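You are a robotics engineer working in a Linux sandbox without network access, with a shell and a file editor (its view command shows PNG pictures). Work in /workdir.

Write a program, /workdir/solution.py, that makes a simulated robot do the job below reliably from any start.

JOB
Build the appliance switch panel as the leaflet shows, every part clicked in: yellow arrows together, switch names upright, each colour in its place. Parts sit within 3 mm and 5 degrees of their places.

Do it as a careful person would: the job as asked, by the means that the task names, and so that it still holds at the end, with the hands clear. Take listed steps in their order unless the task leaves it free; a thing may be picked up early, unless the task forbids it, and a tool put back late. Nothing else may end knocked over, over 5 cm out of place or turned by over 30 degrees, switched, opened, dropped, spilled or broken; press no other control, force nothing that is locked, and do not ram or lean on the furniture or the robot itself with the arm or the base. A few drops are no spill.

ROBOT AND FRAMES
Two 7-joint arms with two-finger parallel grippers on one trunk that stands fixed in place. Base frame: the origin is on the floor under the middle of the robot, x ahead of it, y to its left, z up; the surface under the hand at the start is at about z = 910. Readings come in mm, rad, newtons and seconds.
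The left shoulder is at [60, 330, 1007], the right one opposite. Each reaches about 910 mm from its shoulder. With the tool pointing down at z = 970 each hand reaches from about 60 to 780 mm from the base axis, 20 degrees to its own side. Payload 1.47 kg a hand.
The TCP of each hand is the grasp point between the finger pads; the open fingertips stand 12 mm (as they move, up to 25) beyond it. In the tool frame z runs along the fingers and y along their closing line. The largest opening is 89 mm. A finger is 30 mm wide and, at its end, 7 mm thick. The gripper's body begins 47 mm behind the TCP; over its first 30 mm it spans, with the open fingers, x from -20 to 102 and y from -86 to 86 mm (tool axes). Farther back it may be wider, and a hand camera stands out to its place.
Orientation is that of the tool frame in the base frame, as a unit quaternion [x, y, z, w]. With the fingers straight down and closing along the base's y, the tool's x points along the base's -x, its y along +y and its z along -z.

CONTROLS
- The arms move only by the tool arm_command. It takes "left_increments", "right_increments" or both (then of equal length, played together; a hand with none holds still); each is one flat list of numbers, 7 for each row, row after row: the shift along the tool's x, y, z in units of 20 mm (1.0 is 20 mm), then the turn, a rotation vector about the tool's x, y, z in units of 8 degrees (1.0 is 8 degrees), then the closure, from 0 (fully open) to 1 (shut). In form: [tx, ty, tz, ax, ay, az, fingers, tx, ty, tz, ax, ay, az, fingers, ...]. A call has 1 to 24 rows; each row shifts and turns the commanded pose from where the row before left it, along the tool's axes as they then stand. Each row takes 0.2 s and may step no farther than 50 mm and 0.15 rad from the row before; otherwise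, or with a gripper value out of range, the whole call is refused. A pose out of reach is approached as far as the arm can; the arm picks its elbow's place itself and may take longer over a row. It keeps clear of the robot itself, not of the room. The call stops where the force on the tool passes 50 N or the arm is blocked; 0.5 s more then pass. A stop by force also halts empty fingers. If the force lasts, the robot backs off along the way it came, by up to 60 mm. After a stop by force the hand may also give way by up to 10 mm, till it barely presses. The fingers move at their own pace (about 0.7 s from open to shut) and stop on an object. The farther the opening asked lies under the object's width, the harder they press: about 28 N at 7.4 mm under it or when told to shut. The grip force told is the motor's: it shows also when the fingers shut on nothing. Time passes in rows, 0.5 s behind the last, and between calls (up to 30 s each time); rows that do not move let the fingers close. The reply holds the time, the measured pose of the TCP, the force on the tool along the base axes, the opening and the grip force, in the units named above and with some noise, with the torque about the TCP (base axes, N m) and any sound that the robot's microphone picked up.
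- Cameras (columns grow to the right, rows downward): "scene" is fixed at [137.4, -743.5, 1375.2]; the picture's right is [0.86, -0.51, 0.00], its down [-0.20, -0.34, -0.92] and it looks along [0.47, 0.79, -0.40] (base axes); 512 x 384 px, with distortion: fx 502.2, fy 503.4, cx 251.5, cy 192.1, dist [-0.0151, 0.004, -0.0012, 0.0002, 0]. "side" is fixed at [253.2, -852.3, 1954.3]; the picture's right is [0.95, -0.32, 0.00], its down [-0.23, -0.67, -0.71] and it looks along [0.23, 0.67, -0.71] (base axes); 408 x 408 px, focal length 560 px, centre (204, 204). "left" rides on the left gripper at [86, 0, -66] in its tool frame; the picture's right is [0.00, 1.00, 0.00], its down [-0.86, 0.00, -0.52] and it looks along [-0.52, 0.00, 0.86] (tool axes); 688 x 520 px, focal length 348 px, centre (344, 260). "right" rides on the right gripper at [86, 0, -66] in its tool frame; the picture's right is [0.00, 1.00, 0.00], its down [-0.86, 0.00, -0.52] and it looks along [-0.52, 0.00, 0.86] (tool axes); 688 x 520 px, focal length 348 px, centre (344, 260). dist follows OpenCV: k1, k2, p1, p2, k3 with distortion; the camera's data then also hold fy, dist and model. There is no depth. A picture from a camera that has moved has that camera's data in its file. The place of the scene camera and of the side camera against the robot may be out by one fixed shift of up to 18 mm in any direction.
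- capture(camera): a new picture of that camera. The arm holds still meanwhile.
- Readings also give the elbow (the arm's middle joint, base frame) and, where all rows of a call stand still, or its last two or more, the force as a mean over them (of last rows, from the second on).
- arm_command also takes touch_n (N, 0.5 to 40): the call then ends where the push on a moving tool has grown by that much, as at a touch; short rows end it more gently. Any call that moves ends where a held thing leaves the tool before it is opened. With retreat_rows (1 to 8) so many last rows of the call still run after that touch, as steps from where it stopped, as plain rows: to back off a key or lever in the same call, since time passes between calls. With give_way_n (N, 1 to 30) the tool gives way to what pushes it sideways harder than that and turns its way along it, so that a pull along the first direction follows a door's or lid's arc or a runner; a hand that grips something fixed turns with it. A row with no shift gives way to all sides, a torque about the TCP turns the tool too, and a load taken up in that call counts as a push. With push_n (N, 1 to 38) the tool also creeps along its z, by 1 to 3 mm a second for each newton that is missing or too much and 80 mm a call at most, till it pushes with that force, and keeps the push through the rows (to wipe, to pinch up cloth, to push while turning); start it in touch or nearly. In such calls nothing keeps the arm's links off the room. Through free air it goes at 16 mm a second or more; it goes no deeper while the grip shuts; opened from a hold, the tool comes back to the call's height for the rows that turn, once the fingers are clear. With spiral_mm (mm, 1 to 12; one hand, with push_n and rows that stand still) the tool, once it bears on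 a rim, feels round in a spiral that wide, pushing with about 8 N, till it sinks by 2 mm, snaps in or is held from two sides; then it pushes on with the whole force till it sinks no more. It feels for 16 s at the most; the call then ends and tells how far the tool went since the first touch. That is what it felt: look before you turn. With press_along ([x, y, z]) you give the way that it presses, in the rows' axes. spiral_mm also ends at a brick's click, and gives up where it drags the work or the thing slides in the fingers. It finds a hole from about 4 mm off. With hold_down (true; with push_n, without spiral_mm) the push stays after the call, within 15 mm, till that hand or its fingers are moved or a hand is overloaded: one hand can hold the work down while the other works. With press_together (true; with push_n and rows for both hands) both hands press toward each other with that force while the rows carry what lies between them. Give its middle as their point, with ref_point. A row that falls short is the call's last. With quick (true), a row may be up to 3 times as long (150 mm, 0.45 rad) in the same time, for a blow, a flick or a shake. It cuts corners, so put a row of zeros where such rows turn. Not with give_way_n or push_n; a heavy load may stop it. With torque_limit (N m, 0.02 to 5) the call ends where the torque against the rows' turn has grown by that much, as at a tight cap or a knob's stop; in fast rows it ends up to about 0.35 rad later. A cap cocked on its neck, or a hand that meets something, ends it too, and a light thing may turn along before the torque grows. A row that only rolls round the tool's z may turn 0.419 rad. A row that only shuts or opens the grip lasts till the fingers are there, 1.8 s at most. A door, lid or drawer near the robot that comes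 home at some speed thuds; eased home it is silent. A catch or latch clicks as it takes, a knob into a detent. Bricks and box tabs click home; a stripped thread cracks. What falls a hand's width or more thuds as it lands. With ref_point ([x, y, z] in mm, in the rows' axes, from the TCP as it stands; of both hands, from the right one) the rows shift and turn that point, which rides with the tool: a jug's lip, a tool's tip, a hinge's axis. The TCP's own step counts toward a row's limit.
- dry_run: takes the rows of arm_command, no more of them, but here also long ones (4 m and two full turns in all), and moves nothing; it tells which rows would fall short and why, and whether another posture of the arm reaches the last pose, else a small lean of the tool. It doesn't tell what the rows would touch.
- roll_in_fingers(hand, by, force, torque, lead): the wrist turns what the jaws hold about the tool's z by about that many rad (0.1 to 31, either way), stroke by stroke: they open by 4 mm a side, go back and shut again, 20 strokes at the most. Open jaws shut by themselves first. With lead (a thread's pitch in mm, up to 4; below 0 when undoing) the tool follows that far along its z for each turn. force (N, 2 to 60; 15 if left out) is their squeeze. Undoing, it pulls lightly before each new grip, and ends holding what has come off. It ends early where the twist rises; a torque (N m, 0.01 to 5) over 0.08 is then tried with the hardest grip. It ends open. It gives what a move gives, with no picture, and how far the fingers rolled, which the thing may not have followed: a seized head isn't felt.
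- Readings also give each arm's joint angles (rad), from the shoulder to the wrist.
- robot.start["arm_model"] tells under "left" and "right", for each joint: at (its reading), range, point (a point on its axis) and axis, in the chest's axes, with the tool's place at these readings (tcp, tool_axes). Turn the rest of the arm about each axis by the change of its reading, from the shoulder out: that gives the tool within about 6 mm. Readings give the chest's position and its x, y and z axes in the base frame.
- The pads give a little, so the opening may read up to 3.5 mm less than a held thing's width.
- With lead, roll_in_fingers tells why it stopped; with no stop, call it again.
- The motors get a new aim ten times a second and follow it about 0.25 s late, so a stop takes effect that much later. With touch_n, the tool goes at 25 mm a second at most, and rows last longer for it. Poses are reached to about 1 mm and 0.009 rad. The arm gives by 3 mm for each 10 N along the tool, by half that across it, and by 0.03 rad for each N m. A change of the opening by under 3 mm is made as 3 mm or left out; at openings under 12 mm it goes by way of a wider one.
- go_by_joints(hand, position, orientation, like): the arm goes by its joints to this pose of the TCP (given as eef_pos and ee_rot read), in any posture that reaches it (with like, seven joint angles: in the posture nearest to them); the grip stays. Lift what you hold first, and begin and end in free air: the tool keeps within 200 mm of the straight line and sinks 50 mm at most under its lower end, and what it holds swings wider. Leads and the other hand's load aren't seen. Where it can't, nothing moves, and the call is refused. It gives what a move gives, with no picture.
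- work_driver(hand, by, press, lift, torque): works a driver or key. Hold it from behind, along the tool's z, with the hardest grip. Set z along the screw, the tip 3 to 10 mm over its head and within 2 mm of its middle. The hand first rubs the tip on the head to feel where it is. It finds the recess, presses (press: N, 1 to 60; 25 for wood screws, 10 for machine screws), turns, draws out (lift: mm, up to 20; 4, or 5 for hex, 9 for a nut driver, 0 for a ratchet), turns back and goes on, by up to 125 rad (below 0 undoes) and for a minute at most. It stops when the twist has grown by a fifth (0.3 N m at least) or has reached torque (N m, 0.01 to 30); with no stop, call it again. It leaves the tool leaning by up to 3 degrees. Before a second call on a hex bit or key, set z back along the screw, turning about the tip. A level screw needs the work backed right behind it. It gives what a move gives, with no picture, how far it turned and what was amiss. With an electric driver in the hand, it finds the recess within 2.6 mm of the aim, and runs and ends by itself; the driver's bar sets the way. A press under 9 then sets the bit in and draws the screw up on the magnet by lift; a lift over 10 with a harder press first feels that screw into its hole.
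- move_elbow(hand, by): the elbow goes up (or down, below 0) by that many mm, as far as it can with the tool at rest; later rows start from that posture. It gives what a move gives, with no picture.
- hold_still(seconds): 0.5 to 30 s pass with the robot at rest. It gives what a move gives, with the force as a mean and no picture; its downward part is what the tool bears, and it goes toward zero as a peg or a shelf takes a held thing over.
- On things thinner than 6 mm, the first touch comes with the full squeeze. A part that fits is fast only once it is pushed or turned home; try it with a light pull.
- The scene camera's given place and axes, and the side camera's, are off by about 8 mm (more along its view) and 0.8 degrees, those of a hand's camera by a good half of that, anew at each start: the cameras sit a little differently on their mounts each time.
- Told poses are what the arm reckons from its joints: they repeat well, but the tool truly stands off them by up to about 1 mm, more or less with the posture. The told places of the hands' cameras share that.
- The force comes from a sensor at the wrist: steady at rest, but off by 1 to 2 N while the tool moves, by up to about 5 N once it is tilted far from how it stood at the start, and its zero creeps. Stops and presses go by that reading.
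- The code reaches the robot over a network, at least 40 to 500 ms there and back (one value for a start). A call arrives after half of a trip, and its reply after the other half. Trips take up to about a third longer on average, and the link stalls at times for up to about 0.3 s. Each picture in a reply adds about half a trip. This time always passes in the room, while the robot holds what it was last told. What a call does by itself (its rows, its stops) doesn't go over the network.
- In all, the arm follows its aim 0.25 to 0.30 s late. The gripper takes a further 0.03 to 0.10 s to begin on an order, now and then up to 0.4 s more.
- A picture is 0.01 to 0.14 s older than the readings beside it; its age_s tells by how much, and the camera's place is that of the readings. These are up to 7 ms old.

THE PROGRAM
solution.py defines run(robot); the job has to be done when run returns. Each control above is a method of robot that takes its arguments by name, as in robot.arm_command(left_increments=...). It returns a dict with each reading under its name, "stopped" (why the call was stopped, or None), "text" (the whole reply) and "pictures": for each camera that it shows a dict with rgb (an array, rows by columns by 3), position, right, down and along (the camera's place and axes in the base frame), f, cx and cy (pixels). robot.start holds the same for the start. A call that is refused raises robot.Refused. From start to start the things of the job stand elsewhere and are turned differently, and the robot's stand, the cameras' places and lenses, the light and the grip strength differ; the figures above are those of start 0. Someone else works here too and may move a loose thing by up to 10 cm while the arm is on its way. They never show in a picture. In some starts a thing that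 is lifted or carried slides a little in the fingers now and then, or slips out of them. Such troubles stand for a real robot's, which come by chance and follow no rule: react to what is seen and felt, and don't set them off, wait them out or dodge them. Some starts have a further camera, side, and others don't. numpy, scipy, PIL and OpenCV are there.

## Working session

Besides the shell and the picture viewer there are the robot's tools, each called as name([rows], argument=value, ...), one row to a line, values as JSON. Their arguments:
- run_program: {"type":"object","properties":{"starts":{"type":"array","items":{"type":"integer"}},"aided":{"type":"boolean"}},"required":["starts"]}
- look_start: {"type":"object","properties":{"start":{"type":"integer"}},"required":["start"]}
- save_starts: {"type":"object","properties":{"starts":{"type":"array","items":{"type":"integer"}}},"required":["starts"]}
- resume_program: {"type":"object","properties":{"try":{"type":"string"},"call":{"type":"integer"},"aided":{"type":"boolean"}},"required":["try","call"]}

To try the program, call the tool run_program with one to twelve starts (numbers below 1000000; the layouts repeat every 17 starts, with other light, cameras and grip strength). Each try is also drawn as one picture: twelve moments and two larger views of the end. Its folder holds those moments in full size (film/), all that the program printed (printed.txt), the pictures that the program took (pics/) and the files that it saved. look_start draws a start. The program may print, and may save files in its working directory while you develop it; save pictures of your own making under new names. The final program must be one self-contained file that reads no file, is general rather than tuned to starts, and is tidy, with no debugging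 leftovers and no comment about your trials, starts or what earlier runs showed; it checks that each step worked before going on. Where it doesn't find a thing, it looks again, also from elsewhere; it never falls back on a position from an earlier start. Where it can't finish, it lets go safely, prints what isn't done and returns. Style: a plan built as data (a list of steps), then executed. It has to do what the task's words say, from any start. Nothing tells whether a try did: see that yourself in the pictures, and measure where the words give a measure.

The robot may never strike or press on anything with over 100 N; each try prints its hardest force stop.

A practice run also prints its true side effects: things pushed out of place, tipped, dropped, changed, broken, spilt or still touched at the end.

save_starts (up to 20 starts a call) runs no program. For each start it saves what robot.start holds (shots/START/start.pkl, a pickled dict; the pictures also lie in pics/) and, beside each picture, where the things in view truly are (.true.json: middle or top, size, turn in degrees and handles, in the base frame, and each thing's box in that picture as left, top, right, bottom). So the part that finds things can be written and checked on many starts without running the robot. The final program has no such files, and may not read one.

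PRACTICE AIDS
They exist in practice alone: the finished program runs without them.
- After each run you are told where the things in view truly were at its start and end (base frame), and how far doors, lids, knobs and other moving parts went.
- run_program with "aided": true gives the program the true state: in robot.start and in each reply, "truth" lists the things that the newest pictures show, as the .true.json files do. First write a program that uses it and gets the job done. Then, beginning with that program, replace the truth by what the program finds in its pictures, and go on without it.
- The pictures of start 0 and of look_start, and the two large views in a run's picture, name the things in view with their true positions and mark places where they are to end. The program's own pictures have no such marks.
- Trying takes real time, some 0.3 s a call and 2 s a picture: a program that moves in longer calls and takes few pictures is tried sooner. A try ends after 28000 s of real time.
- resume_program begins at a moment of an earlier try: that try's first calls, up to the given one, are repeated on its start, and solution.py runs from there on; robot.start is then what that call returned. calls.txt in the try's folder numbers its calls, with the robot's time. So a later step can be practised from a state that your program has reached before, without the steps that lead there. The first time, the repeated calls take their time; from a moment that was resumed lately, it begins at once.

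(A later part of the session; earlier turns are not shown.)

View /workdir/runs/018_start8/film.png

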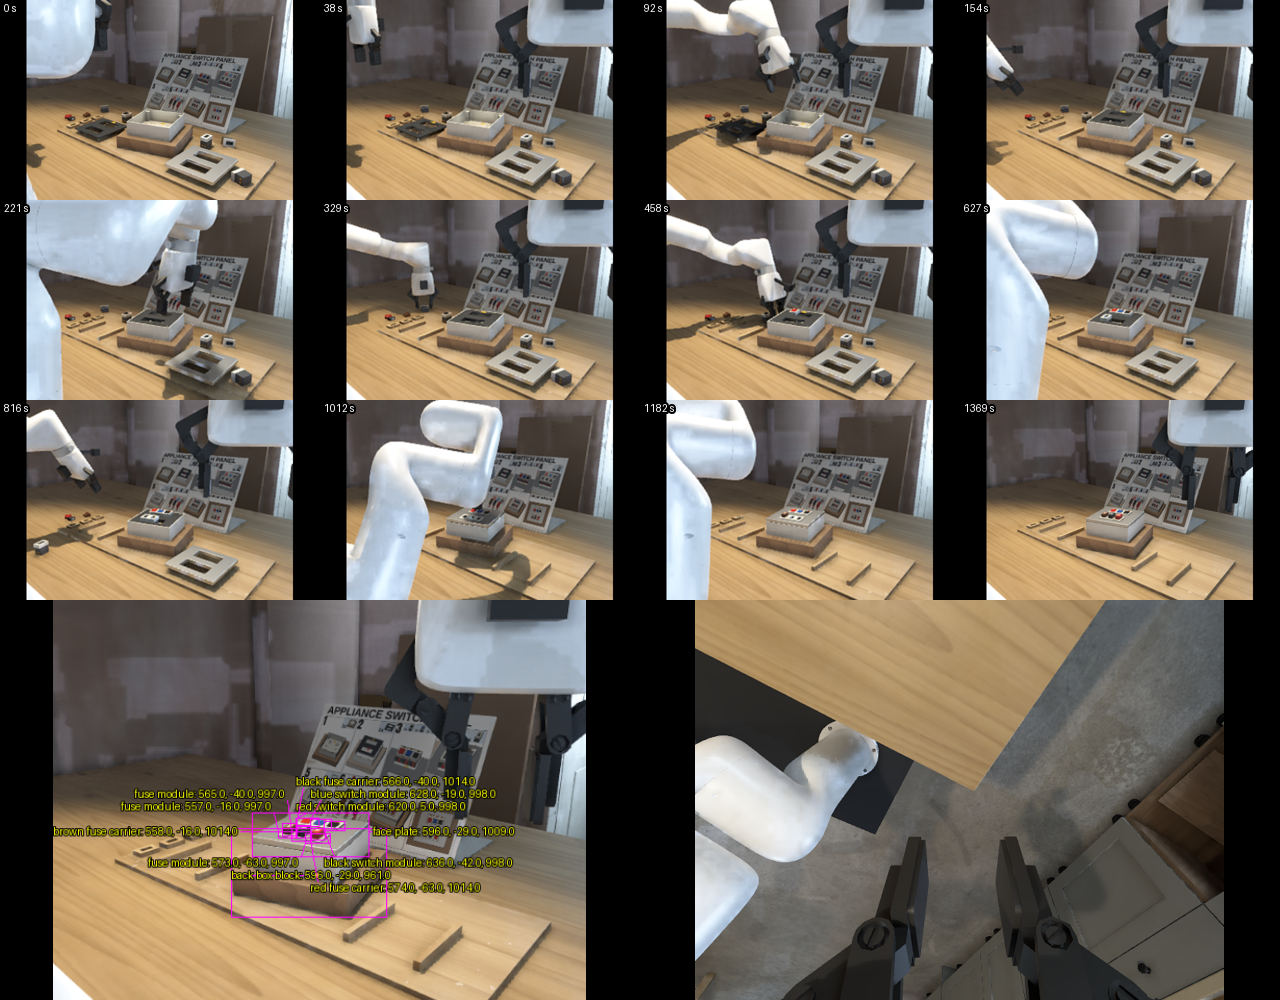

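```bash
cd /workdir/runs/018_start8; ls | head -20; wc dbg.txt; grep -v PIC dbg.txt | sed -n '20,135p' | cut -c1-200
```

```text
calls.txt
dbg.txt
film
film.png
ov_005_survey.jpg
ov_006_survey.jpg
ov_015_survey.jpg
ov_016_survey.jpg
ov_020_box.jpg
ov_021_box.jpg
ov_022_insp.jpg
ov_023_insp.jpg
ov_024_pick.jpg
ov_025_hold.jpg
ov_025_insert.jpg
ov_031_survey.jpg
ov_032_survey.jpg
ov_041_survey.jpg
ov_042_survey.jpg
ov_046_box.jpg
 1021 14481 73019 dbg.txt
  43     c32 l go_   [ 611.2  411.8 1113.6] F [-0.1 -0.1  0.1] o 89.0   dq 0.01
  45     c33 l go_   [ 690.8  419.8 1090.4] F [ 0.1 -0.6  0.3] o 89.0   dq 0.01
  47     c35 l go_   [ 690.   229.4 1089.4] F [ 0.4 -0.2  0.1] o 89.0   dq 0.00
  49     c37 l go_   [ 690.3   40.1 1089.3] F [ 0.1 -0.5  0.2] o 89.0   dq 0.02
  52     c39 l go_   [ 588.8   12.5 1130.6] F [ 0.3 -0.6  0.3] o 89.0   dq 0.05
  53     c40 l go_   [ 520.1   39.7 1089.1] F [ 0.1 -0.3  0.5] o 89.0   dq 0.09
  56     c42 l go_   [ 520.1  230.9 1089.7] F [-0.1 -0.2  0.6] o 89.0   dq 0.04
  59     c44 l go_   [ 539.6  219.2 1085.8] F [ 0.  -0.2  0.1] o 89.0   dq 0.03
  61     c45 l go_   [ 539.9  214.  1093.4] F [-0.2  0.1  0.2] o 89.0   dq 0.06
  66     c47 l go_   [ 540.1  175.8 1093.1] F [ 0.1  0.  -0.2] o 89.0   dq 0.04
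  69     c49 l go_   [ 622.5  167.8 1190.9] F [ 0.  -0.1 -0.1] o 89.0   dq 0.01
  70 interpret
  90   mounts [array([ 1.3, -2.5,  9.1, -0.7,  0.5, -0.9]), array([-2. , -1.4, -5.3, -0.1,  0.3,  0. ])] spots 57
  90     [597.9 -29.2 961.9] -70 0.95 TRUE back box block d[-0.1  0.8  0.9] tilt 0/0 yaw -70.2/-70.0
  90    grid frame [520.  178.1 935.9] 94 0.97 TRUE grid frame d[0.  0.1 0.9] tilt 0/0 yaw 93.8/-86.0
  90    face plate [ 548.1 -246.2  938.2] 94 0.87 TRUE face plate d[ 0.1 -0.2  0.2] tilt 0/0 yaw 93.8/-86.0
  90     [686.9 389.5 922.8] -36 0.93 TRUE red switch module d[-0.1  0.3  0.8] tilt 90/90 yaw -35.9/-120.0
  90    fuse module [ 737.7 -219.8  928.4] 5 0.92 TRUE fuse module d[0.7 0.2 0.4] tilt 79/79 yaw 4.7/4.0
  90     [ 565.3 -355.   932.3] -35 0.91 TRUE fuse module d[ 0.3 -0.   1.3] tilt 90/90 yaw -35.4/-106.0
  90    fuse module [ 673.8 -177.7  938.3] 94 0.83 TRUE fuse module d[-0.2  0.3  1.3] tilt 1/0 yaw 93.7/-86.0
  90    black switch [649.6 186.7 937.9] -86 0.95 TRUE black switch module d[-0.4  0.7  0.9] tilt 0/0 yaw -86.2/-86.0
  90    blue switch [653.5 127.1 938. ] -86 0.92 TRUE blue switch module d[-0.5  1.   1. ] tilt 1/0 yaw -86.1/-86.0
  90    red fuse carrier [519.1 427.5 918.3] 168 0.88 TRUE red fuse carrier d[-0.9 -0.5  1.3] tilt 91/90 yaw 168.0/-134.0
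  90    brown fuse carrier [589.4 391.2 917.6] -11 0.88 TRUE brown fuse carrier d[-0.6  0.2  0.6] tilt 83/81 yaw -10.9/179.0
  90    black fuse carrier [517.  397.7 917.6] -92 0.89 TRUE black fuse carrier d[0.  0.7 0.6] tilt 81/81 yaw -92.2/100.0
  90     [573.8 -29.1 921.5] -86 0.97 
  90     [ 923.6   50.2 1021.3] -87 0.73 
 105     c51 l go_   [ 579.3    8.8 1112.8] F [ 0.2 -0.3 -0.2] o 89.0   dq 0.01
 108     c53 l go_   [ 279.9  480.2 1229.9] F [ 0.2  0.  -0.1] o 89.0   dq 0.02
 109     c54 r go_   [ 511.4 -315.2 1150. ] F [-0.1  0.  -0.1] o 89.0   dq 0.04
 111     c55 r go_   [ 596.8  -84.5 1106.1] F [ 0.  -0.2  0. ] o 89.0   dq 0.01
 112   box [ 597.3  -29.4 1003.9] agr [90.9 80. ] TRUE back box block d[-0.4  0.6  0.4] tilt 0/0 yaw -70.1/-70.0
 112 inspect grid frame
 114     c57 r go_   [ 534.7  108.  1101.3] F [ 0.1  0.1 -0.1] o 89.0   dq 0.01
 115     c58 r go_   [ 534.7  107.7 1050.9] F [-0.1  0.1  0.1] o 89.0   dq 0.03
 118     c60 r go_   [ 470.7  181.2 1061.8] F [-0.1  0.2 -0.1] o 89.0   dq 0.01
 119   -> grid frame True [519.9 178.2 934.7] z [0.0, 0.0, 1.0] agr [98.9 94.6] TRUE grid frame d[-0.1  0.2 -0.3] tilt 0/0 yaw -86.3/-86.0
 119 next_move grid frame grid frame
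 119   MOVE grid frame HOME left cost 0.5 w 32.6 46.6 tilt 6 -> 6 [ 597.3  -29.4 1003.9]
 119 pick grid frame
 122     c62 r go_   [ 279.3 -480.2 1230.3] F [-0.1  0.2  0.3] o 89.0   dq 0.01
 124     c63 l arm 2  [ 279.9  479.9 1230. ] F [-0.2  0.   0.4] o 46.4   
 126     c64 l go_   [ 466.6  373.4 1080.1] F [0.1 0.  0.2] o 46.4   dq 0.06
 128     c65 l go_   [519.6 181.1 996.8] F [-0.2  0.2 -0.1] o 46.4   dq 0.02
 128   align pick [-0.1 -0.2  0.3  0.2 -0.  -0. ] agr 1.00 TRUE grid frame d[-0.2  0.1  0. ] tilt 0/0 yaw -86.3/-86.0
 129     c67 l arm 1  [519.8 180.2 987.9] F [0.2 0.2 0.1] o 46.4   
 132     c68 l arm 15 {'touch_n': 6} [519.9 181.4 953.1] F [-0.1 -0.4  0.3] o 46.4   
 133     c69 l arm 1  [519.  180.5 952.2] F [ 0.  -0.3 -0.1] o 46.4   
 134     c70 l arm 1  [520.3 180.5 952.5] F [ 0.1 -0.6  0. ] o 46.4   
 136     c71 l arm 2  [520.3 180.5 952.5] F [ 0.2 -0.5  0.2] o 32.6   
 140     c72 l arm 4  [519.9 181.6 997.3] F [ 0.1  0.  -0.9] o 32.6   
 140 insert grid frame grid frame
 144     c73 l go_   [ 563.4  102.6 1074.3] F [ 0.   0.2 -0.8] o 32.6   dq 0.03
 148     c74 l go_   [ 562.8   -4.8 1103.6] F [ 0.3 -0.9 -0.7] o 32.6   dq 0.00
 152     c75 l go_   [ 595.4  -27.6 1045.2] F [-0.3 -0.4 -1. ] o 32.6   dq 0.05
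 153   hold [-0.2  0.3  9.6  0.4  2.3 -0.1] agr 0.70 TRUE grid frame d[ 0.5 -1.1 -1.8] tilt 3/3 yaw -69.9/-70.0
 153   align insert [-0.5 -0.3 -0.1  0.   0.   0.1] agr 0.84 TRUE back box block d[-0.9  0.3  0.3] tilt 0/0 yaw -70.0/-70.0
 156     c77 l arm 1  [ 596.9  -26.9 1036.2] F [ 0.   0.1 -0.7] o 32.6   
 158     c78 l arm 1  [ 596.8  -26.7 1036.8] F [-0.1  0.  -0.8] o 32.6   
 160     c79 l arm 1  [ 596.2  -27.7 1037.5] F [ 0.2 -0.1 -1. ] o 32.6   
 162     c80 l arm 1  [ 595.5  -26.7 1038.1] F [ 0.6 -0.1 -1. ] o 32.6   
 167     c81 l arm 9 {'push_n': 6} [ 595.9  -27.  1033.6] F [0.3 0.1 4.9] o 32.6   
 187     c82 l arm 2 {'push_n': 10, 'spiral_mm': 4} [ 599.2  -27.8 1028.2] F [-1.   0.4  0.6] o 32.6 left hand): it sank and bears again, or is held from two sides; the comm ['the left tool went since
 189     c83 l arm 8 {'push_n': 8} [ 599.7  -27.  1030.2] F [0.4 0.8 2.1] o 0.0 left hand): the held thing left the tool; the commanded pose is now the   
 189 ##### Setback at the grid frame: the part slipped out of the fingers.
 191     c84 l arm 3  [ 600.  -27. 1070.] F [ 0.2 -0.1  0.1] o 0.0   
 192     c85 l arm 2  [ 599.7  -26.9 1069.9] F [ 0.  -0.3  0.2] o 89.0   
 193     c86 l go_   [ 456.1   70.  1208.1] F [ 0.1 -0.3  0.2] o 89.0   dq 0.03
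 195     c87 l go_   [ 356.4  203.  1109.5] F [ 0.4 -0.1  0.2] o 89.0   dq 0.01
 198     c89 l go_   [ 426.3  266.8 1097.5] F [ 0.3 -0.3  0.2] o 89.0   dq 0.00
 200     c90 l go_   [ 496.1  423.6 1090.2] F [ 0.1 -0.1 -0.4] o 89.0   dq 0.01
 202     c92 l go_   [ 585.8  421.1 1071.5] F [ 0.1 -0.6  0.7] o 89.0   dq 0.01
 203     c93 l go_   [ 665.9  423.6 1090.2] F [ 0.3 -0.3  0.1] o 89.0   dq 0.06
 205     c95 l go_   [ 666.8  233.5 1089.7] F [ 0.5 -0.2  0.6] o 89.0   dq 0.08
 208     c97 l go_   [ 665.8   43.3 1090. ] F [-0.3 -0.3  0.6] o 89.0   dq 0.02
 210     c99 l go_   [ 569.4   22.2 1116.3] F [ 0.3 -0.6  0.3] o 89.0   dq 0.04
 211     c100 l go_   [ 495.9   43.4 1090.1] F [ 0.1 -0.6  0.6] o 89.0   dq 0.04
 214     c102 l go_   [ 496.1  233.4 1090. ] F [-0.2 -0.2  0.2] o 89.0   dq 0.03
 216     c104 l go_   [ 518.9  228.3 1063.4] F [ 0.2 -0.2  0.5] o 89.0   dq 0.07
 217     c105 l go_   [ 516.2  218.  1092.9] F [-0.1  0.1  0.1] o 89.0   dq 0.03
 222     c107 l go_   [ 516.1  178.8 1092.8] F [ 0.2 -0.5  0. ] o 89.0   dq 0.04
 224     c109 l go_   [ 598.4  171.4 1191.3] F [ 0.  -0.3 -0.1] o 89.0   dq 0.12
 227     c111 l go_   [ 542.5  364.3 1169.9] F [0.1 0.2 0.3] o 89.0   dq 0.01
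 229     c112 l go_   [ 408.8  475.3 1207.2] F [ 0.3 -0.3  0.2] o 89.0   dq 0.02
 230     c113 l go_   [ 280.   479.6 1230.4] F [ 0.3 -0.1  0.3] o 89.0   dq 0.01
 232     c114 r go_   [ 347.3 -384.3 1172.2] F [-0.2 -0.1  0. ] o 89.0   dq 0.03
 234     c115 r go_   [ 356.1 -196.1 1110.1] F [-0.4  0.1 -0.2] o 89.0   dq 0.02
 237     c117 r go_   [ 426.5 -260.8 1096.4] F [-0.2  0.2 -0.1] o 89.0   dq 0.02
 239     c118 r go_   [ 495.9 -416.7 1089.9] F [-0.1  0.5 -0.2] o 89.0   dq 0.01
 241     c120 r go_   [ 585.7 -414.1 1071.1] F [-0.3  0.3 -0.1] o 89.0   dq 0.01
 243     c121 r go_   [ 666.4 -416.9 1090. ] F [0.2 0.3 0. ] o 89.0   dq 0.05
 246     c123 r go_   [ 666.6 -227.  1089.8] F [-0.1 -0.2 -0.3] o 89.0   dq 0.04
 249     c125 r go_   [ 666.1  -36.3 1089.5] F [-0.2  0.2 -0.1] o 89.0   dq 0.01
 252     c127 r go_   [ 567.9  -13.4 1117.1] F [-0.3  0.6  0. ] o 89.0   dq 0.05
 255     c128 r go_   [ 495.5  -36.7 1089.2] F [-0.1  0.1 -0.2] o 89.0   dq 0.03
 258     c130 r go_   [ 495.4 -227.  1089.5] F [-0.1  0.3 -0.1] o 89.0   dq 0.04
 261     c132 r go_   [ 519.1 -222.4 1061.3] F [-0.3  0.3  0.1] o 89.0   dq 0.08
 264     c133 r go_   [ 515.7 -211.  1093.7] F [ 0.2  0.5 -0.4] o 89.0   dq 0.01
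 268     c135 r go_   [ 515.5 -172.  1093.2] F [-0.4  0.4  0.1] o 89.0   dq 0.04
 272     c137 r go_   [ 597.8 -164.2 1192. ] F [-0.2  0.2  0.3] o 89.0   dq 0.14
 273 interpret
 296   mounts [array([ 1.3, -2.5,  9.1, -0.7,  0.5, -0.9]), array([-2. , -1.4, -5.3, -0.1,  0.3,  0. ])] spots 57
 296     [599.  -29.  962.1] -70 0.91 TRUE back box block d[-0.  -0.   1.1] tilt 0/0 yaw -70.4/-70.0
 296    grid frame [ 598.6  -29.5 1003.2] 110 0.90 TRUE grid frame d[-0.4  0.5  0.2] tilt 0/0 yaw 109.9/-70.0
 296    face plate [ 548.1 -246.3  938.3] 94 0.89 TRUE face plate d[ 0.1 -0.3  0.3] tilt 0/0 yaw 93.8/-86.0
 296    fuse module [ 737.5 -219.9  928.7] -173 0.89 TRUE fuse module d[0.5 0.1 0.7] tilt 79/79 yaw -172.7/4.0
 296     [ 565.  -354.9  932.8] 90 0.90 TRUE fuse module d[0.  0.1 1.8] tilt 90/90 yaw 89.6/-106.0
 296     [686.8 389.8 922.7] -18 0.88 TRUE red switch module d[-0.2  0.5  0.7] tilt 90/90 yaw -17.6/-120.0
 296    fuse module [ 674.1 -177.8  938.1] 94 0.86 TRUE fuse module d[0.1 0.2 1.1] tilt 1/0 yaw 94.2/-86.0
 296    blue switch [653.8 126.7 937.6] -86 0.92 TRUE blue switch module d[-0.2  0.7  0.6] tilt 0/0 yaw -86.2/-86.0
 296    black switch [649.8 186.7 937.6] -86 0.92 TRUE black switch module d[-0.2  0.7  0.6] tilt 0/0 yaw -86.1/-86.0
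 296    red fuse carrier [519.  427.5 918.4] -155 0.87 TRUE red fuse carrier d[-1.  -0.5  1.4] tilt 97/90 yaw -155.2/-134.0
 296    brown fuse carrier [589.4 391.2 917.5] -5 0.87 TRUE brown fuse carrier d[-0.6  0.2  0.5] tilt 83/81 yaw -4.7/179.0
 296    black fuse carrier [517.  397.7 917.5] -87 0.89 TRUE black fuse carrier d[-0.   0.7  0.5] tilt 81/81 yaw -87.1/100.0
 296     [573.8 -29.1 921.5] -86 0.99 
 296     [ 923.6   50.2 1021.3] -87 0.62 
```

```bash
cd /workdir/runs/018_start8; grep -v PIC dbg.txt | grep -v ' go_ ' | awk '$1>=296 && $1<=900' | sed -n '16,400p' | cut -c1-170 | sed 's/  */ /g'
```

```text
 320 box [ 599. -29.4 1004.4] agr [96.2 97.3] TRUE back box block d[ 0. -0.6 0.9] tilt 0/0 yaw -70.4/-70.0
 320 inspect grid frame
 331 -> grid frame True [ 598.2 -29.4 1002.5] z [0.0, -0.01, 1.0] agr [84.8 87. ] TRUE grid frame d[-0.8 0.6 -0.5] tilt 0/0 yaw -70.3/-70.0
 331 next_move grid frame grid frame
 331 MOVE grid frame HOME right cost 0.2 w 32.6 46.6 tilt 0 -> -0 [ 599. -29.4 1004.4]
 331 pick grid frame
 333 c151 r arm 2 [ 556.9 -2.3 1129.4] F [-0.2 0. 0.2] o 46.7 
 336 align pick [ 0.1 0.2 0.4 -0.2 -0.2 0. ] agr 0.99 TRUE grid frame d[-0.7 0.8 -0.1] tilt 0/0 yaw -70.3/-70.0
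 337 c154 r arm 1 [ 598. -29.5 1054.2] F [-0.2 0. -0.1] o 46.7 
 342 c155 r arm 15 {'touch_n': 6} [ 598.3 -29.7 1017.5] F [-0.5 0.3 0. ] o 46.7 
 343 c156 r arm 1 [ 598.5 -29.3 1019.6] F [-0.4 0.3 0. ] o 46.7 
 344 c157 r arm 1 [ 598.3 -29.3 1018.4] F [-0.2 0.3 -0.2] o 46.7 
 348 c158 r arm 2 [ 598.3 -29.1 1018.7] F [0.2 0.3 0. ] o 32.6 
 351 c159 r arm 4 {'touch_n': 5} [ 598.6 -29.3 1025.4] F [-0.3 0.2 -1.1] o 32.6 
 353 c160 r arm 4 [ 598.6 -29.3 1070.7] F [-0.3 0.2 -1.1] o 32.6 
 353 insert grid frame grid frame
 355 hold [-0.1 0.3 -0.8 -0.2 -0.2 -0.1] agr 0.91 TRUE grid frame d[-0.5 0.7 0.6] tilt 0/1 yaw -70.2/-70.0
 355 align insert [ 0.1 0.5 0.1 -0.1 -0. -0.1] agr 0.76 TRUE back box block d[ 0.2 -0.1 1. ] tilt 0/0 yaw -70.5/-70.0
 357 c163 r arm 2 [ 599.4 -28.6 1027.1] F [-0.5 0.1 -1. ] o 32.6 
 358 c164 r arm 1 [ 598.5 -29.2 1026.7] F [-0.3 0.2 -0.7] o 32.6 
 359 c165 r arm 1 [ 599.4 -28.2 1026.2] F [-0.5 0.1 -0.8] o 32.6 
 360 c166 r arm 1 [ 598.5 -29.2 1025.5] F [-0.4 -0.1 -0.8] o 32.6 
 364 c167 r arm 9 {'push_n': 6} [ 598.8 -28.7 1018.6] F [-1.8 -1. 5. ] o 32.6 
 367 c168 r arm 8 {'push_n': 8} [ 598.5 -28.8 1018.5] F [-0.7 0.1 7.2] o 32.6 
 370 c169 r arm 6 {'push_n': 15} [ 598.7 -28.7 1018.3] F [-1.7 -0.7 14.3] o 32.6 
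 373 c170 r arm 6 {'push_n': 22} [ 598.6 -29.1 1017.4] F [-5.1 -3.3 20.6] o 32.6 ['heard: snap'] 
 376 c171 r arm 6 {'push_n': 1} [ 598.6 -29.1 1017.4] F [-2.1 -1.2 -0.2] o 32.6 
 378 c172 r arm 2 [ 598.7 -29. 1016.4] F [-0.2 0.1 0.1] o 39.7 
 379 c173 r arm 3 [ 598.8 -29.4 1046.4] F [-0.2 0.4 -0.2] o 39.7 
 379 ##### The grid frame is clicked in.
 379 inspect 
 384 c176 r arm 2 [ 578. -332.7 1005. ] F [ 0.1 0.4 -0.1] o 89.0 
 388 -> fuse module True [ 565.5 -354.9 931. ] z [0.27, 0.96, -0.01] agr [98.2 97.2] TRUE fuse module d[ 0.5 0.1 -0. ] tilt 90/90 yaw -129.2/-106.0
 388 inspect 
 396 -> red switch True [686.6 389.8 922.2] z [0.48, 0.87, -0.0] agr [86.4 92.2] TRUE red switch module d[-0.4 0.6 0.2] tilt 90/90 yaw 136.4/-120.0
 396 next_move red switch red switch
 397 MOVE red switch lying left cost 0.5 w 38 52 tilt -0 -> 0 [ 329.2 -148.1 922.2]
 397 pick red switch
 400 c185 l arm 2 [686.8 389.8 998.9] F [-0.1 0.1 -0.3] o 51.5 
 402 align pick [ 0. -0.1 -0. -0.4 0.2 -0.1] agr 0.98 TRUE red switch module d[-0.4 0.6 0.4] tilt 91/90 yaw 95.3/-120.0
 403 c188 l arm 2 [690.2 396.9 978.9] F [ 0. -0.2 0.2] o 51.5 
 405 c189 l arm 14 {'touch_n': 6} [690.6 396.2 943.9] F [ 0.2 -0.4 -0.1] o 51.5 
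 406 c190 l arm 1 [689.2 396. 944.3] F [0. 0. 0.2] o 51.5 
 407 c191 l arm 1 [690.8 396.2 944.2] F [0. 0. 0.1] o 51.5 
 408 c192 l arm 1 [689.8 396.3 944.4] F [ 0.1 0. -0.3] o 51.5 
 409 c193 l arm 2 [689.9 396.2 944.8] F [-0.1 -0.1 -0.4] o 38.1 
 411 c194 l arm 4 [689.8 396.4 988.8] F [ 0.2 -0.1 -0.7] o 38.1 
 411 set_down red switch
 420 hold [ 0.4 -0.2 0.2 0.2 0.6 -0.1] agr 0.91 TRUE red switch module d[0.1 0.5 0.6] tilt 89/89 yaw -127.1/-107.0
 423 c200 l arm 4 [ 319.4 -156.7 950.4] F [-0.1 -0.1 -0.1] o 38.1 
 426 c201 l arm 4 {'touch_n': 2.5} [ 320.7 -155.8 944.9] F [-0.4 0.5 0.6] o 38.1 left hand): the force on the tool changed by as much as was asked; the c 
 428 c202 l arm 2 [ 320.7 -155.8 944.8] F [-0.2 0.1 -0.2] o 51.8 
 429 c203 l arm 4 [ 320.2 -155.6 989.7] F [ 0.1 -0.4 0.2] o 51.8 
 430 inspect red switch
 433 c206 l arm 2 [ 315.1 -159.7 997.6] F [ 0.3 -0.3 0.1] o 89.0 
 434 -> red switch True [ 315.1 -160.5 922.4] z [0.77, 0.64, -0.01] agr [98.2 95.2] TRUE red switch module d[0.6 0.8 0.4] tilt 91/90 yaw 67.0/-140.0
 434 next_move red switch red switch
 437 MOVE red switch up left cost 0.7 w 38 52 tilt 53 -> -38 [ 315. -160. 947.]
 437 pick red switch
 443 c208 l arm 2 [ 315.1 -159.8 997.7] F [ 0.3 -0.1 0.2] o 51.8 
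 447 align pick [-0.1 -0. 0. 0.1 -0.3 -0. ] agr 0.94 TRUE red switch module d[0.6 0.8 0.3] tilt 90/90 yaw 93.2/-140.0
 448 c212 l arm 1 [ 331.6 -146.6 979.2] F [ 0. -0.6 -0.6] o 51.8 
 451 c213 l arm 15 {'touch_n': 6} [ 332.5 -145.9 943.1] F [ 0.3 -0.2 -0.5] o 51.8 
 452 c214 l arm 1 [ 331.9 -146.5 944.7] F [ 0.5 -0.4 -0.5] o 51.8 
 452 c215 l arm 1 [ 330.1 -146.7 943.6] F [ 0.4 -0.2 -0.9] o 51.8 
 453 c216 l arm 1 [ 333.1 -145.7 943.5] F [ 0. 0. -0.6] o 51.8 
 454 c217 l arm 1 [ 330.9 -146.7 944.6] F [ 0.3 -0.7 -0.4] o 51.8 
 455 c218 l arm 2 [ 331. -146.6 944.6] F [ 0.3 -0.7 -0.1] o 38.1 
 458 c219 l arm 4 [ 330.7 -146.4 989.2] F [ 0.2 -0.1 -1.3] o 38.1 
 458 set_down red switch
 468 hold [-1.7 -0.2 -0. -0.1 0.2 -0. ] agr 0.94 TRUE red switch module d[-0.6 -0.1 0.5] tilt 1/1 yaw 60.0/61.0
 471 c222 l arm 5 [ 326. -140.3 954.5] F [ 0.1 -0.2 -1. ] o 38.1 
 473 c223 l arm 4 {'touch_n': 2.5} [ 327.3 -140.4 949.2] F [-0.1 -0.2 0.1] o 38.1 left hand): the force on the tool changed by as much as was asked; the c 
 474 c224 l arm 2 [ 327.4 -140.4 949.2] F [-0.1 -0.2 -0.5] o 51.8 
 476 c225 l arm 4 [ 326.4 -140.1 995.1] F [ 0.4 -0.5 -0.6] o 51.8 
 477 inspect red switch
 482 c229 l arm 2 [ 310.1 -176.3 1002.8] F [-0.2 -0.3 0.1] o 89.0 
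 483 -> red switch True [ 315.7 -159.7 928.7] z [0.01, -0.01, 1.0] agr [76.8 93.6] TRUE red switch module d[-0.3 0.3 0.7] tilt 1/0 yaw 60.6/60.0
 483 next_move red switch red switch
 483 MOVE red switch HOME left cost 1.0 w 38 50 tilt -12 -> -12 [ 621.8 5.7 1015.3]
 483 pick red switch
 485 c231 l arm 2 [ 310.1 -176.3 1002.8] F [ 0. -0.2 0. ] o 49.9 
 489 align pick [ 0.1 -0.2 -0. -0.2 -0.1 0.9] agr 1.00 TRUE red switch module d[-0.2 -0. 0.6] tilt 1/0 yaw 61.4/60.0
 489 c234 l arm 2 [ 315.1 -162.4 1000.6] F [ 0.2 -0.1 0.1] o 49.9 
 492 c235 l arm 14 {'touch_n': 6} [ 313.8 -163.4 965.8] F [ 0.2 -0.6 0.2] o 49.9 
 493 c236 l arm 1 [ 314.7 -162.7 965.9] F [ 0.2 -0.2 0.1] o 49.9 
 494 c237 l arm 2 [ 315.2 -163.5 966.4] F [0. 0. 0.1] o 38.1 
 497 c238 l arm 4 [ 314.4 -162.5 1010.3] F [ 0.2 -0.3 -0.6] o 38.1 
 497 insert red switch red switch
 505 hold [ 0.7 -0.3 0.6 0.3 -0.2 -0.3] agr 0.86 TRUE red switch module d[-0.6 1.7 1.3] tilt 1/1 yaw -70.5/-71.0
 505 align insert [-0.4 0.4 0.1 0. 0.1 0. ] agr 0.94 TRUE back box block d[-0.3 0.3 1.1] tilt 0/0 yaw -70.5/-70.0
 506 c242 l arm 2 [ 621. 8.2 1075.6] F [ 0.2 -0.5 -0.5] o 38.1 
 507 c243 l arm 1 [ 621. 8.1 1075.6] F [-0.1 -0.5 -0.5] o 38.1 
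 509 c244 l arm 1 [ 621. 6.7 1075.6] F [-0.1 -0.5 -0.4] o 38.1 
 510 c245 l arm 1 [ 621.2 8.3 1075.6] F [ 0.4 -0.4 -0.3] o 38.1 
 518 c246 l arm 24 {'push_n': 6} [ 622.1 7.9 1035.5] F [-0.7 0.5 5.8] o 38.1 
 523 c247 l arm 8 {'push_n': 8} [ 622. 8.2 1035.5] F [ 0.2 -0.3 7.6] o 38.1 
 527 c248 l arm 6 {'push_n': 15} [ 622. 8.1 1035.3] F [-1.8 0.7 14.2] o 38.1 
 532 c249 l arm 6 {'push_n': 22} [ 621.8 8.2 1035.1] F [-2.2 0.7 21.6] o 38.1 
 537 c250 l arm 6 {'push_n': 28} [ 621.2 8.3 1033.8] F [-6.4 3.3 27.3] o 38.1 ['heard: snap'] 
 542 c251 l arm 6 {'push_n': 1} [ 621.3 8.1 1033.9] F [ 0.5 -1.4 2.3] o 38.1 
 544 c252 l arm 2 [ 620.8 9. 1032.4] F [ 0.3 -0.6 0.1] o 44.8 
 545 c253 l arm 3 [ 620.9 8.9 1062.4] F [ 0.2 -0.5 0. ] o 44.8 
 545 ##### The red switch is clicked in.
 545 inspect blue switch
 549 c256 l arm 2 [ 637.5 121.3 1011.5] F [ 0.1 -0.1 0.2] o 89.0 
 555 -> blue switch True [653.7 126.7 937.4] z [-0.02, -0.01, 1.0] agr [96.7 93.3] TRUE blue switch module d[-0.4 0.7 0.4] tilt 1/0 yaw -86.4/-86.0
 555 next_move blue switch blue switch
 555 MOVE blue switch HOME left cost 1.3 w 38 50 tilt 18 -> 18 [ 629.7 -17.5 1015.5]
 555 pick blue switch
 557 c261 l arm 2 [ 622.5 128.5 1006.5] F [ 0.8 -0.3 0.1] o 49.9 
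 560 align pick [ 0. -0.1 -0. 0. 0.1 -0. ] agr 1.00 TRUE blue switch module d[-0.3 0.7 0.4] tilt 1/0 yaw -86.4/-86.0
 561 c264 l arm 2 [ 652.6 127.7 1010.1] F [ 0.2 -0.3 -0.3] o 49.9 
 563 c265 l arm 14 {'touch_n': 6} [653.6 128.7 974.6] F [ 0.4 -0.1 -0.2] o 49.9 
 564 c266 l arm 1 [652.5 127.5 976. ] F [ 0.3 -0.5 0. ] o 49.9 
 565 c267 l arm 1 [652.6 127.7 975.2] F [ 0.3 -0.3 -0.1] o 49.9 
 568 c268 l arm 2 [652.8 127.6 975.3] F [ 0.6 -0.6 2.5] o 38.1 
 571 c269 l arm 4 [ 653.1 127.7 1019.6] F [ 0.4 -0.6 -0.9] o 38.1 
 571 insert blue switch blue switch
 578 hold [ 0.5 0.1 0.8 -0. 0. 0. ] agr 1.00 TRUE blue switch module d[ 0.1 -0.4 2.2] tilt 0/0 yaw -70.5/-70.0
 578 align insert [ 1.2 -1.2 -0.5 0.2 0. -0.3] agr 0.99 TRUE back box block d[-0.2 0.2 0.6] tilt 0/0 yaw -70.8/-71.0
 582 c273 l arm 2 [ 630.6 -19.1 1076.1] F [ 0.3 -0.7 -0.6] o 38.1 
 583 c274 l arm 1 [ 630.8 -16.4 1076.1] F [ 0.5 -0.1 -0.6] o 38.1 
 584 c275 l arm 1 [ 631.2 -18.2 1076.3] F [ 0.6 -0.6 -0.4] o 38.1 
 585 c276 l arm 1 [ 630. -18. 1076.4] F [ 0.4 -0.5 -1.1] o 38.1 
 594 c277 l arm 24 {'push_n': 6} [ 631. -18.1 1038.2] F [-1. 0.8 6.2] o 38.1 
 598 c278 l arm 8 {'push_n': 8} [ 630.4 -17.3 1038. ] F [ 1.7 -2.2 7.5] o 38.1 
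 601 c279 l arm 6 {'push_n': 15} [ 630.8 -17.4 1037.9] F [-0.8 -0.2 14.1] o 38.1 
 604 c280 l arm 6 {'push_n': 22} [ 630.6 -17.3 1037.7] F [-1.9 0.2 21.6] o 38.1 
 608 c281 l arm 6 {'push_n': 28} [ 630.2 -17.3 1036.4] F [-3.4 1.6 27.8] o 38.1 ['heard: snap'] 
 612 c282 l arm 6 {'push_n': 1} [ 630.5 -17.6 1036.4] F [ 1.4 -1.6 2.3] o 38.1 
 614 c283 l arm 2 [ 630. -16.4 1034.4] F [ 0.3 -0.6 -0.4] o 44.8 
 615 c284 l arm 3 [ 630.2 -16.5 1064. ] F [ 0.6 -0.4 -0.4] o 44.8 
 615 ##### The blue switch is clicked in.
 615 inspect black switch
 619 c287 l arm 2 [ 633.6 214.9 1006.1] F [ 0.6 -0.5 -0.2] o 88.3 
 623 -> black switch True [649.4 186.8 937.4] z [0.01, -0.03, 1.0] agr [100. 94.] TRUE black switch module d[-0.6 0.7 0.4] tilt 2/0 yaw -86.2/-86.0
 623 next_move black switch black switch
 623 MOVE black switch HOME left cost 1.7 w 38 50 tilt 23 -> 24 [ 639.2 -42.5 1015.1]
 623 pick black switch
 625 c291 l arm 2 [643.5 232.9 997.8] F [ 0.3 -0.7 -0.6] o 49.6 
 627 align pick [-0. 0. -0. -0.1 -0.2 0.2] agr 1.00 TRUE black switch module d[-0.6 0.7 0.4] tilt 1/0 yaw -86.0/-86.0
 628 c294 l arm 1 [ 649.1 187.7 1011.5] F [ 0.1 -0.7 -0.1] o 49.6 
 630 c295 l arm 15 {'touch_n': 6} [649.6 187.8 975.4] F [ 0.2 -0.4 -0.3] o 49.6 
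 632 c296 l arm 2 [649.8 187.9 975.7] F [ 0.2 -0.7 -0.3] o 38.1 
 634 c297 l arm 4 [ 649.5 188. 1020.8] F [ 0.7 -0.4 -0.8] o 38.1 
 634 insert black switch black switch
 639 hold [-0.7 -0.2 -0.3 -0. 1.9 0.2] agr 1.00 TRUE black switch module d[-0.3 0.7 -0.1] tilt 2/2 yaw -71.1/-71.0
 639 align insert [ 0.6 0.9 0.7 0.1 -0. 0.1] agr 0.92 TRUE back box block d[0.4 1.2 1.3] tilt 0/0 yaw -70.7/-71.0
 640 c301 l arm 2 [ 638.6 -41.4 1077.5] F [ 0.2 -0.4 -0.6] o 38.1 
 642 c302 l arm 1 [ 639.7 -40.7 1077.6] F [ 0.4 -0.7 -0.2] o 38.1 
 643 c303 l arm 1 [ 639.4 -41. 1076. ] F [ 0.3 -0.5 -0.6] o 38.1 
 644 c304 l arm 1 [ 639.8 -41.1 1077.2] F [ 0.7 -0.4 -0.5] o 38.1 
 652 c305 l arm 24 {'push_n': 6} [ 639.4 -42. 1036.1] F [-1.2 0.1 5.9] o 38.1 
 655 c306 l arm 8 {'push_n': 8} [ 639.6 -41.9 1036. ] F [-2.4 0.5 8.1] o 38.1 
 658 c307 l arm 6 {'push_n': 15} [ 639.5 -41.9 1035.9] F [-3.5 2.2 14.6] o 38.1 
 661 c308 l arm 6 {'push_n': 22} [ 639. -41.4 1034.7] F [-6. 3.4 21.5] o 38.1 ['heard: snap'] 
 665 c309 l arm 6 {'push_n': 1} [ 639.2 -41.6 1034.8] F [-2. 0. 1.8] o 38.1 
 666 c310 l arm 2 [ 639.5 -41.2 1033.6] F [ 0.4 -0.5 -0.6] o 44.8 
 667 c311 l arm 3 [ 639.7 -40.8 1062.5] F [0.2 0. 0. ] o 44.8 
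 667 ##### The black switch is clicked in.
 667 inspect fuse module
 677 -> fuse module True [ 674.4 -177.6 937.4] z [-0.0, 0.01, 1.0] agr [100. 91.] TRUE fuse module d[0.4 0.4 0.4] tilt 1/0 yaw 93.6/-86.0
 677 next_move fuse module fuse module
 677 MOVE fuse module HOME right cost 0.1 w 38 50 tilt 1 -> 0 [ 561. -16.2 1015.8]
 677 pick fuse module
 678 c319 r arm 2 [ 668.1 -223.8 997.8] F [-0.1 0.8 -0.1] o 49.9 
 683 align pick [-0. -0. -0.1 0. -0.1 0.1] agr 1.00 TRUE fuse module d[0.4 0.3 0.3] tilt 1/0 yaw 93.7/-86.0
 684 c323 r arm 1 [ 674.7 -177.5 1007.3] F [ 0.1 0.5 -0.5] o 49.9 
 688 c324 r arm 15 {'touch_n': 6} [ 675.1 -177.2 971.5] F [-0.1 1. -0.3] o 49.9 
 689 c325 r arm 1 [ 673.3 -176.9 971.6] F [-0.1 0.6 -0.3] o 49.9 
 689 c326 r arm 1 [ 675. -176.9 971.5] F [ 0.1 0.6 -0.4] o 49.9 
 690 c327 r arm 1 [ 674. -177.6 972.3] F [ 0. 0.8 -0.4] o 49.9 
 693 c328 r arm 2 [ 674. -177.5 972.3] F [ 0. 0.6 -0.3] o 38.1 
 695 c329 r arm 4 [ 674.3 -178. 1016.4] F [ 0. 0.8 -0.2] o 38.1 
 695 insert fuse module fuse module
 706 hold [-1.5 0. 5.7 -0.1 1.2 0.1] agr 0.97 TRUE fuse module d[ 0.2 -0.2 -1.7] tilt 1/1 yaw -70.8/109.0
 706 align insert [-0.5 -1.1 0.1 -0.1 -0.1 -0.3] agr 0.98 TRUE back box block d[ 0. -0. 1.4] tilt 0/0 yaw -71.0/-71.0
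 707 c333 r arm 2 [ 560.4 -16.7 1079. ] F [-0.2 0.5 -0.6] o 38.1 
 709 c334 r arm 1 [ 560. -15.4 1078. ] F [-0.4 0.6 -0.4] o 38.1 
 710 c335 r arm 1 [ 560.2 -17. 1079.4] F [ 0.2 0.7 -0.3] o 38.1 
 711 c336 r arm 1 [ 560.3 -15.5 1077.8] F [-0.2 0.8 -0.3] o 38.1 
 720 c337 r arm 24 {'push_n': 6} [ 561. -16.2 1036.8] F [-1.4 -0.8 5.5] o 38.1 
 725 c338 r arm 8 {'push_n': 8} [ 560.7 -15.9 1036.8] F [-0.5 -2.5 7.8] o 38.1 
 729 c339 r arm 6 {'push_n': 15} [ 560.6 -15.8 1036.4] F [-2. -3.8 15.5] o 38.1 
 734 c340 r arm 6 {'push_n': 22} [ 560.4 -16.5 1035.3] F [-5.4 -6.7 22.7] o 38.1 ['heard: snap'] 
 739 c341 r arm 6 {'push_n': 1} [ 560.5 -16.4 1035.4] F [-1.4 -3.4 0.1] o 38.1 
 741 c342 r arm 2 [ 560.5 -16.4 1035.4] F [0. 0.7 0.2] o 45.4 
 742 c343 r arm 3 [ 560.6 -14.4 1064.8] F [-0.4 0.5 -0.6] o 45.4 
 742 ##### The fuse module is clicked in.
 742 next_move fuse module fuse module
 745 MOVE fuse module up right cost 1.6 w 38 49 tilt -30 -> 60 [315. 160. 947.]
 745 pick fuse module
 748 c344 r arm 2 [ 560.6 -14.5 1064.8] F [-0.2 0.5 -0.4] o 49.6 
 751 align pick [-0.1 0. -0.3 -0.6 -0.1 -0. ] agr 1.00 TRUE fuse module d[-0.5 0.1 -0.2] tilt 91/90 yaw -100.2/-106.0
 752 c348 r arm 2 [ 572.6 -339.1 992.8] F [ 0. 0.4 -0.1] o 49.6 
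 752 c349 r arm 1 [ 571.9 -341.6 992. ] F [0. 0.8 0. ] o 49.6 
 756 c350 r arm 14 {'touch_n': 6} [ 571.9 -341. 957.3] F [ 0.2 0.5 -0.2] o 49.6 
 758 c351 r arm 2 [ 572.2 -340.9 958. ] F [ 0. 0.6 -0.2] o 38.1 
 761 c352 r arm 4 [ 571.8 -340.8 1002.9] F [ 0.3 0.7 -0.6] o 38.1 
 761 set_down fuse module
 771 hold [-4.3 0. 4.4 -0.1 14.6 0.1] agr 0.83 TRUE fuse module d[-5.7 3.4 -5.1] tilt 15/2 yaw 119.8/-60.0
 774 c357 r arm 3 [331.4 138.5 962.8] F [ 0.2 0.7 -0.5] o 38.1 
 776 c358 r arm 4 {'touch_n': 2.5} [331.3 138.1 952.9] F [ 0.1 0.5 -0.9] o 38.1 
 777 c359 r arm 2 [331.3 138.1 953. ] F [ 0.1 0.5 -0.6] o 49.3 
 778 c360 r arm 4 [331.2 137.2 998.6] F [ 0.1 0.6 -0.4] o 49.3 
 779 inspect fuse module
 784 c365 r arm 2 [286.2 143.4 993.5] F [-0.1 0.7 -0.2] o 89.0 
 785 -> fuse module True [324.3 152.3 929.4] z [-0.09, 0.02, 1.0] agr [92.3 68.7] TRUE fuse module d[ 1.3 -0.7 1.4] tilt 5/0 yaw 120.2/-60.0
 785 next_move fuse module fuse module
 785 MOVE fuse module HOME right cost 0.0 w 38 50 tilt 5 -> -0 [ 568.7 -40.7 1015.9]
 785 pick fuse module
 787 c367 r arm 2 [286.2 143.4 993.5] F [-0.1 0.7 -0.2] o 49.9 
 792 align pick [ 0. -0.2 -0.4 1.5 4.7 -0.7] agr 0.98 TRUE fuse module d[-0.2 -0.4 0.9] tilt 0/0 yaw 119.6/-60.0
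 793 c371 r arm 2 [322.9 152.4 998.9] F [0.2 0.4 0.2] o 49.9 
 796 c372 r arm 15 {'touch_n': 6} [322.4 152. 962.5] F [-0.2 0.5 -0.1] o 49.9 
 796 c373 r arm 1 [323.3 152.9 964.1] F [-0.4 0.7 -0.2] o 49.9 
 797 c374 r arm 1 [322.5 152.1 963.3] F [-0.2 0.6 -0.7] o 49.9 
 799 c375 r arm 2 [322.4 152.3 963.1] F [-0.1 0.6 -0.6] o 38.4 
 801 c376 r arm 4 [ 322.2 152. 1007.7] F [ 0. 0.6 -0.9] o 38.4 
 801 insert fuse module fuse module
 811 hold [-2.3 0.9 5.8 -0.3 1.5 -0. ] agr 1.00 TRUE fuse module d[-0.3 -0.2 -0.4] tilt 1/0 yaw -71.0/109.0
 811 align insert [ 1.2 0.2 0.4 0. -0.1 -0. ] agr 0.96 TRUE back box block d[1.3 0.1 1.8] tilt 0/0 yaw -71.1/-71.0
 813 c380 r arm 1 [ 568.7 -40.4 1079.2] F [-0.2 0.4 -0.4] o 38.1 
 814 c381 r arm 1 [ 568.6 -38.5 1078.9] F [ 0. 0.3 -0.2] o 38.1 
 816 c382 r arm 1 [ 567.9 -39.2 1078.6] F [ 0. 0.5 -0.5] o 38.1 
 817 c383 r arm 1 [ 567.9 -39.3 1078.6] F [-0.2 0.5 -0.6] o 38.1 
 825 c384 r arm 24 {'push_n': 6} [ 568.7 -39.4 1037.2] F [-1.3 -0.5 5. ] o 38.1 
 830 c385 r arm 8 {'push_n': 8} [ 568.6 -39.3 1037.1] F [-0.1 -2.1 7.7] o 38.1 
 834 c386 r arm 6 {'push_n': 15} [ 568.6 -39.3 1037. ] F [-2. -3.8 15.5] o 38.1 
 838 c387 r arm 6 {'push_n': 22} [ 568.4 -39.3 1036.7] F [-4.2 -5.3 22.3] o 38.1 
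 843 c388 r arm 6 {'push_n': 28} [ 568.5 -39. 1034.6] F [-5.4 -6.3 27.7] o 38.1 ['heard: snap'] 
 849 c389 r arm 6 {'push_n': 1} [ 568.6 -38.9 1034.6] F [ 0.3 -1.9 1.1] o 38.1 
 851 c390 r arm 2 [ 567.7 -37.7 1034.3] F [-0.2 0.6 -0.4] o 44.5 
 852 c391 r arm 3 [ 567.6 -38. 1063.4] F [ 0.2 1.1 -0.5] o 44.5 
 852 ##### The fuse module is clicked in.
 852 inspect fuse module
 857 c394 r arm 2 [ 704.7 -220.3 997.2] F [ 0.2 0.6 -0.3] o 89.0 
 862 -> fuse module True [ 738.3 -219.7 927.3] z [-0.68, -0.71, 0.18] agr [93.8 97. ] TRUE fuse module d[ 0.3 0.3 -0.7] tilt 80/79 yaw -176.6/4.0
 862 next_move fuse module fuse module
 864 MOVE fuse module up right cost 0.5 w 38 52 tilt 43 -> -38 [315. 160. 947.]
 864 pick fuse module
 867 c398 r arm 2 [ 721.3 -248.6 997.3] F [ 0. 0.6 -0.4] o 51.8 
 871 align pick [-0.1 -0.2 0.2 0. 0.1 0. ] agr 0.98 TRUE fuse module d[ 0.2 0.1 -0.5] tilt 80/79 yaw -176.6/4.0
 872 c401 r arm 2 [ 729. -235.7 986.6] F [ 0.5 0.8 -0.1] o 51.8 
 872 c402 r arm 1 [ 728.5 -234.9 987.7] F [ 0. 0.9 -0.2] o 51.8 
 875 c403 r arm 15 {'touch_n': 6} [ 728.2 -235.5 952.1] F [-0.1 0.7 -0.3] o 51.8 
 877 c404 r arm 2 [ 728.4 -235.8 952.3] F [0.3 0.6 0. ] o 38.1 
 879 c405 r arm 4 [ 728.5 -235.9 997.4] F [ 0.3 0.5 -0.5] o 38.1 
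 879 set_down fuse module
 889 hold [-1.4 -0.9 4.3 -0. 3. -0.3] agr 0.95 TRUE fuse module d[-1.3 2.5 -1.6] tilt 3/3 yaw 120.6/-60.0
 891 c410 r arm 4 [326.9 137.6 961.7] F [ 0. 0.8 -0.1] o 0.0 right hand): the held thing left the tool; the commanded pose is now the 
 891 ##### Setback at the fuse module: the part slipped out of the fingers.
 892 c411 r arm 3 [ 326.4 137.3 1001.5] F [-0.1 0.8 -0.5] o 0.0 
 894 c412 r arm 2 [ 326.7 137.5 1001.4] F [-0.1 0.8 -0.1] o 89.0 
```

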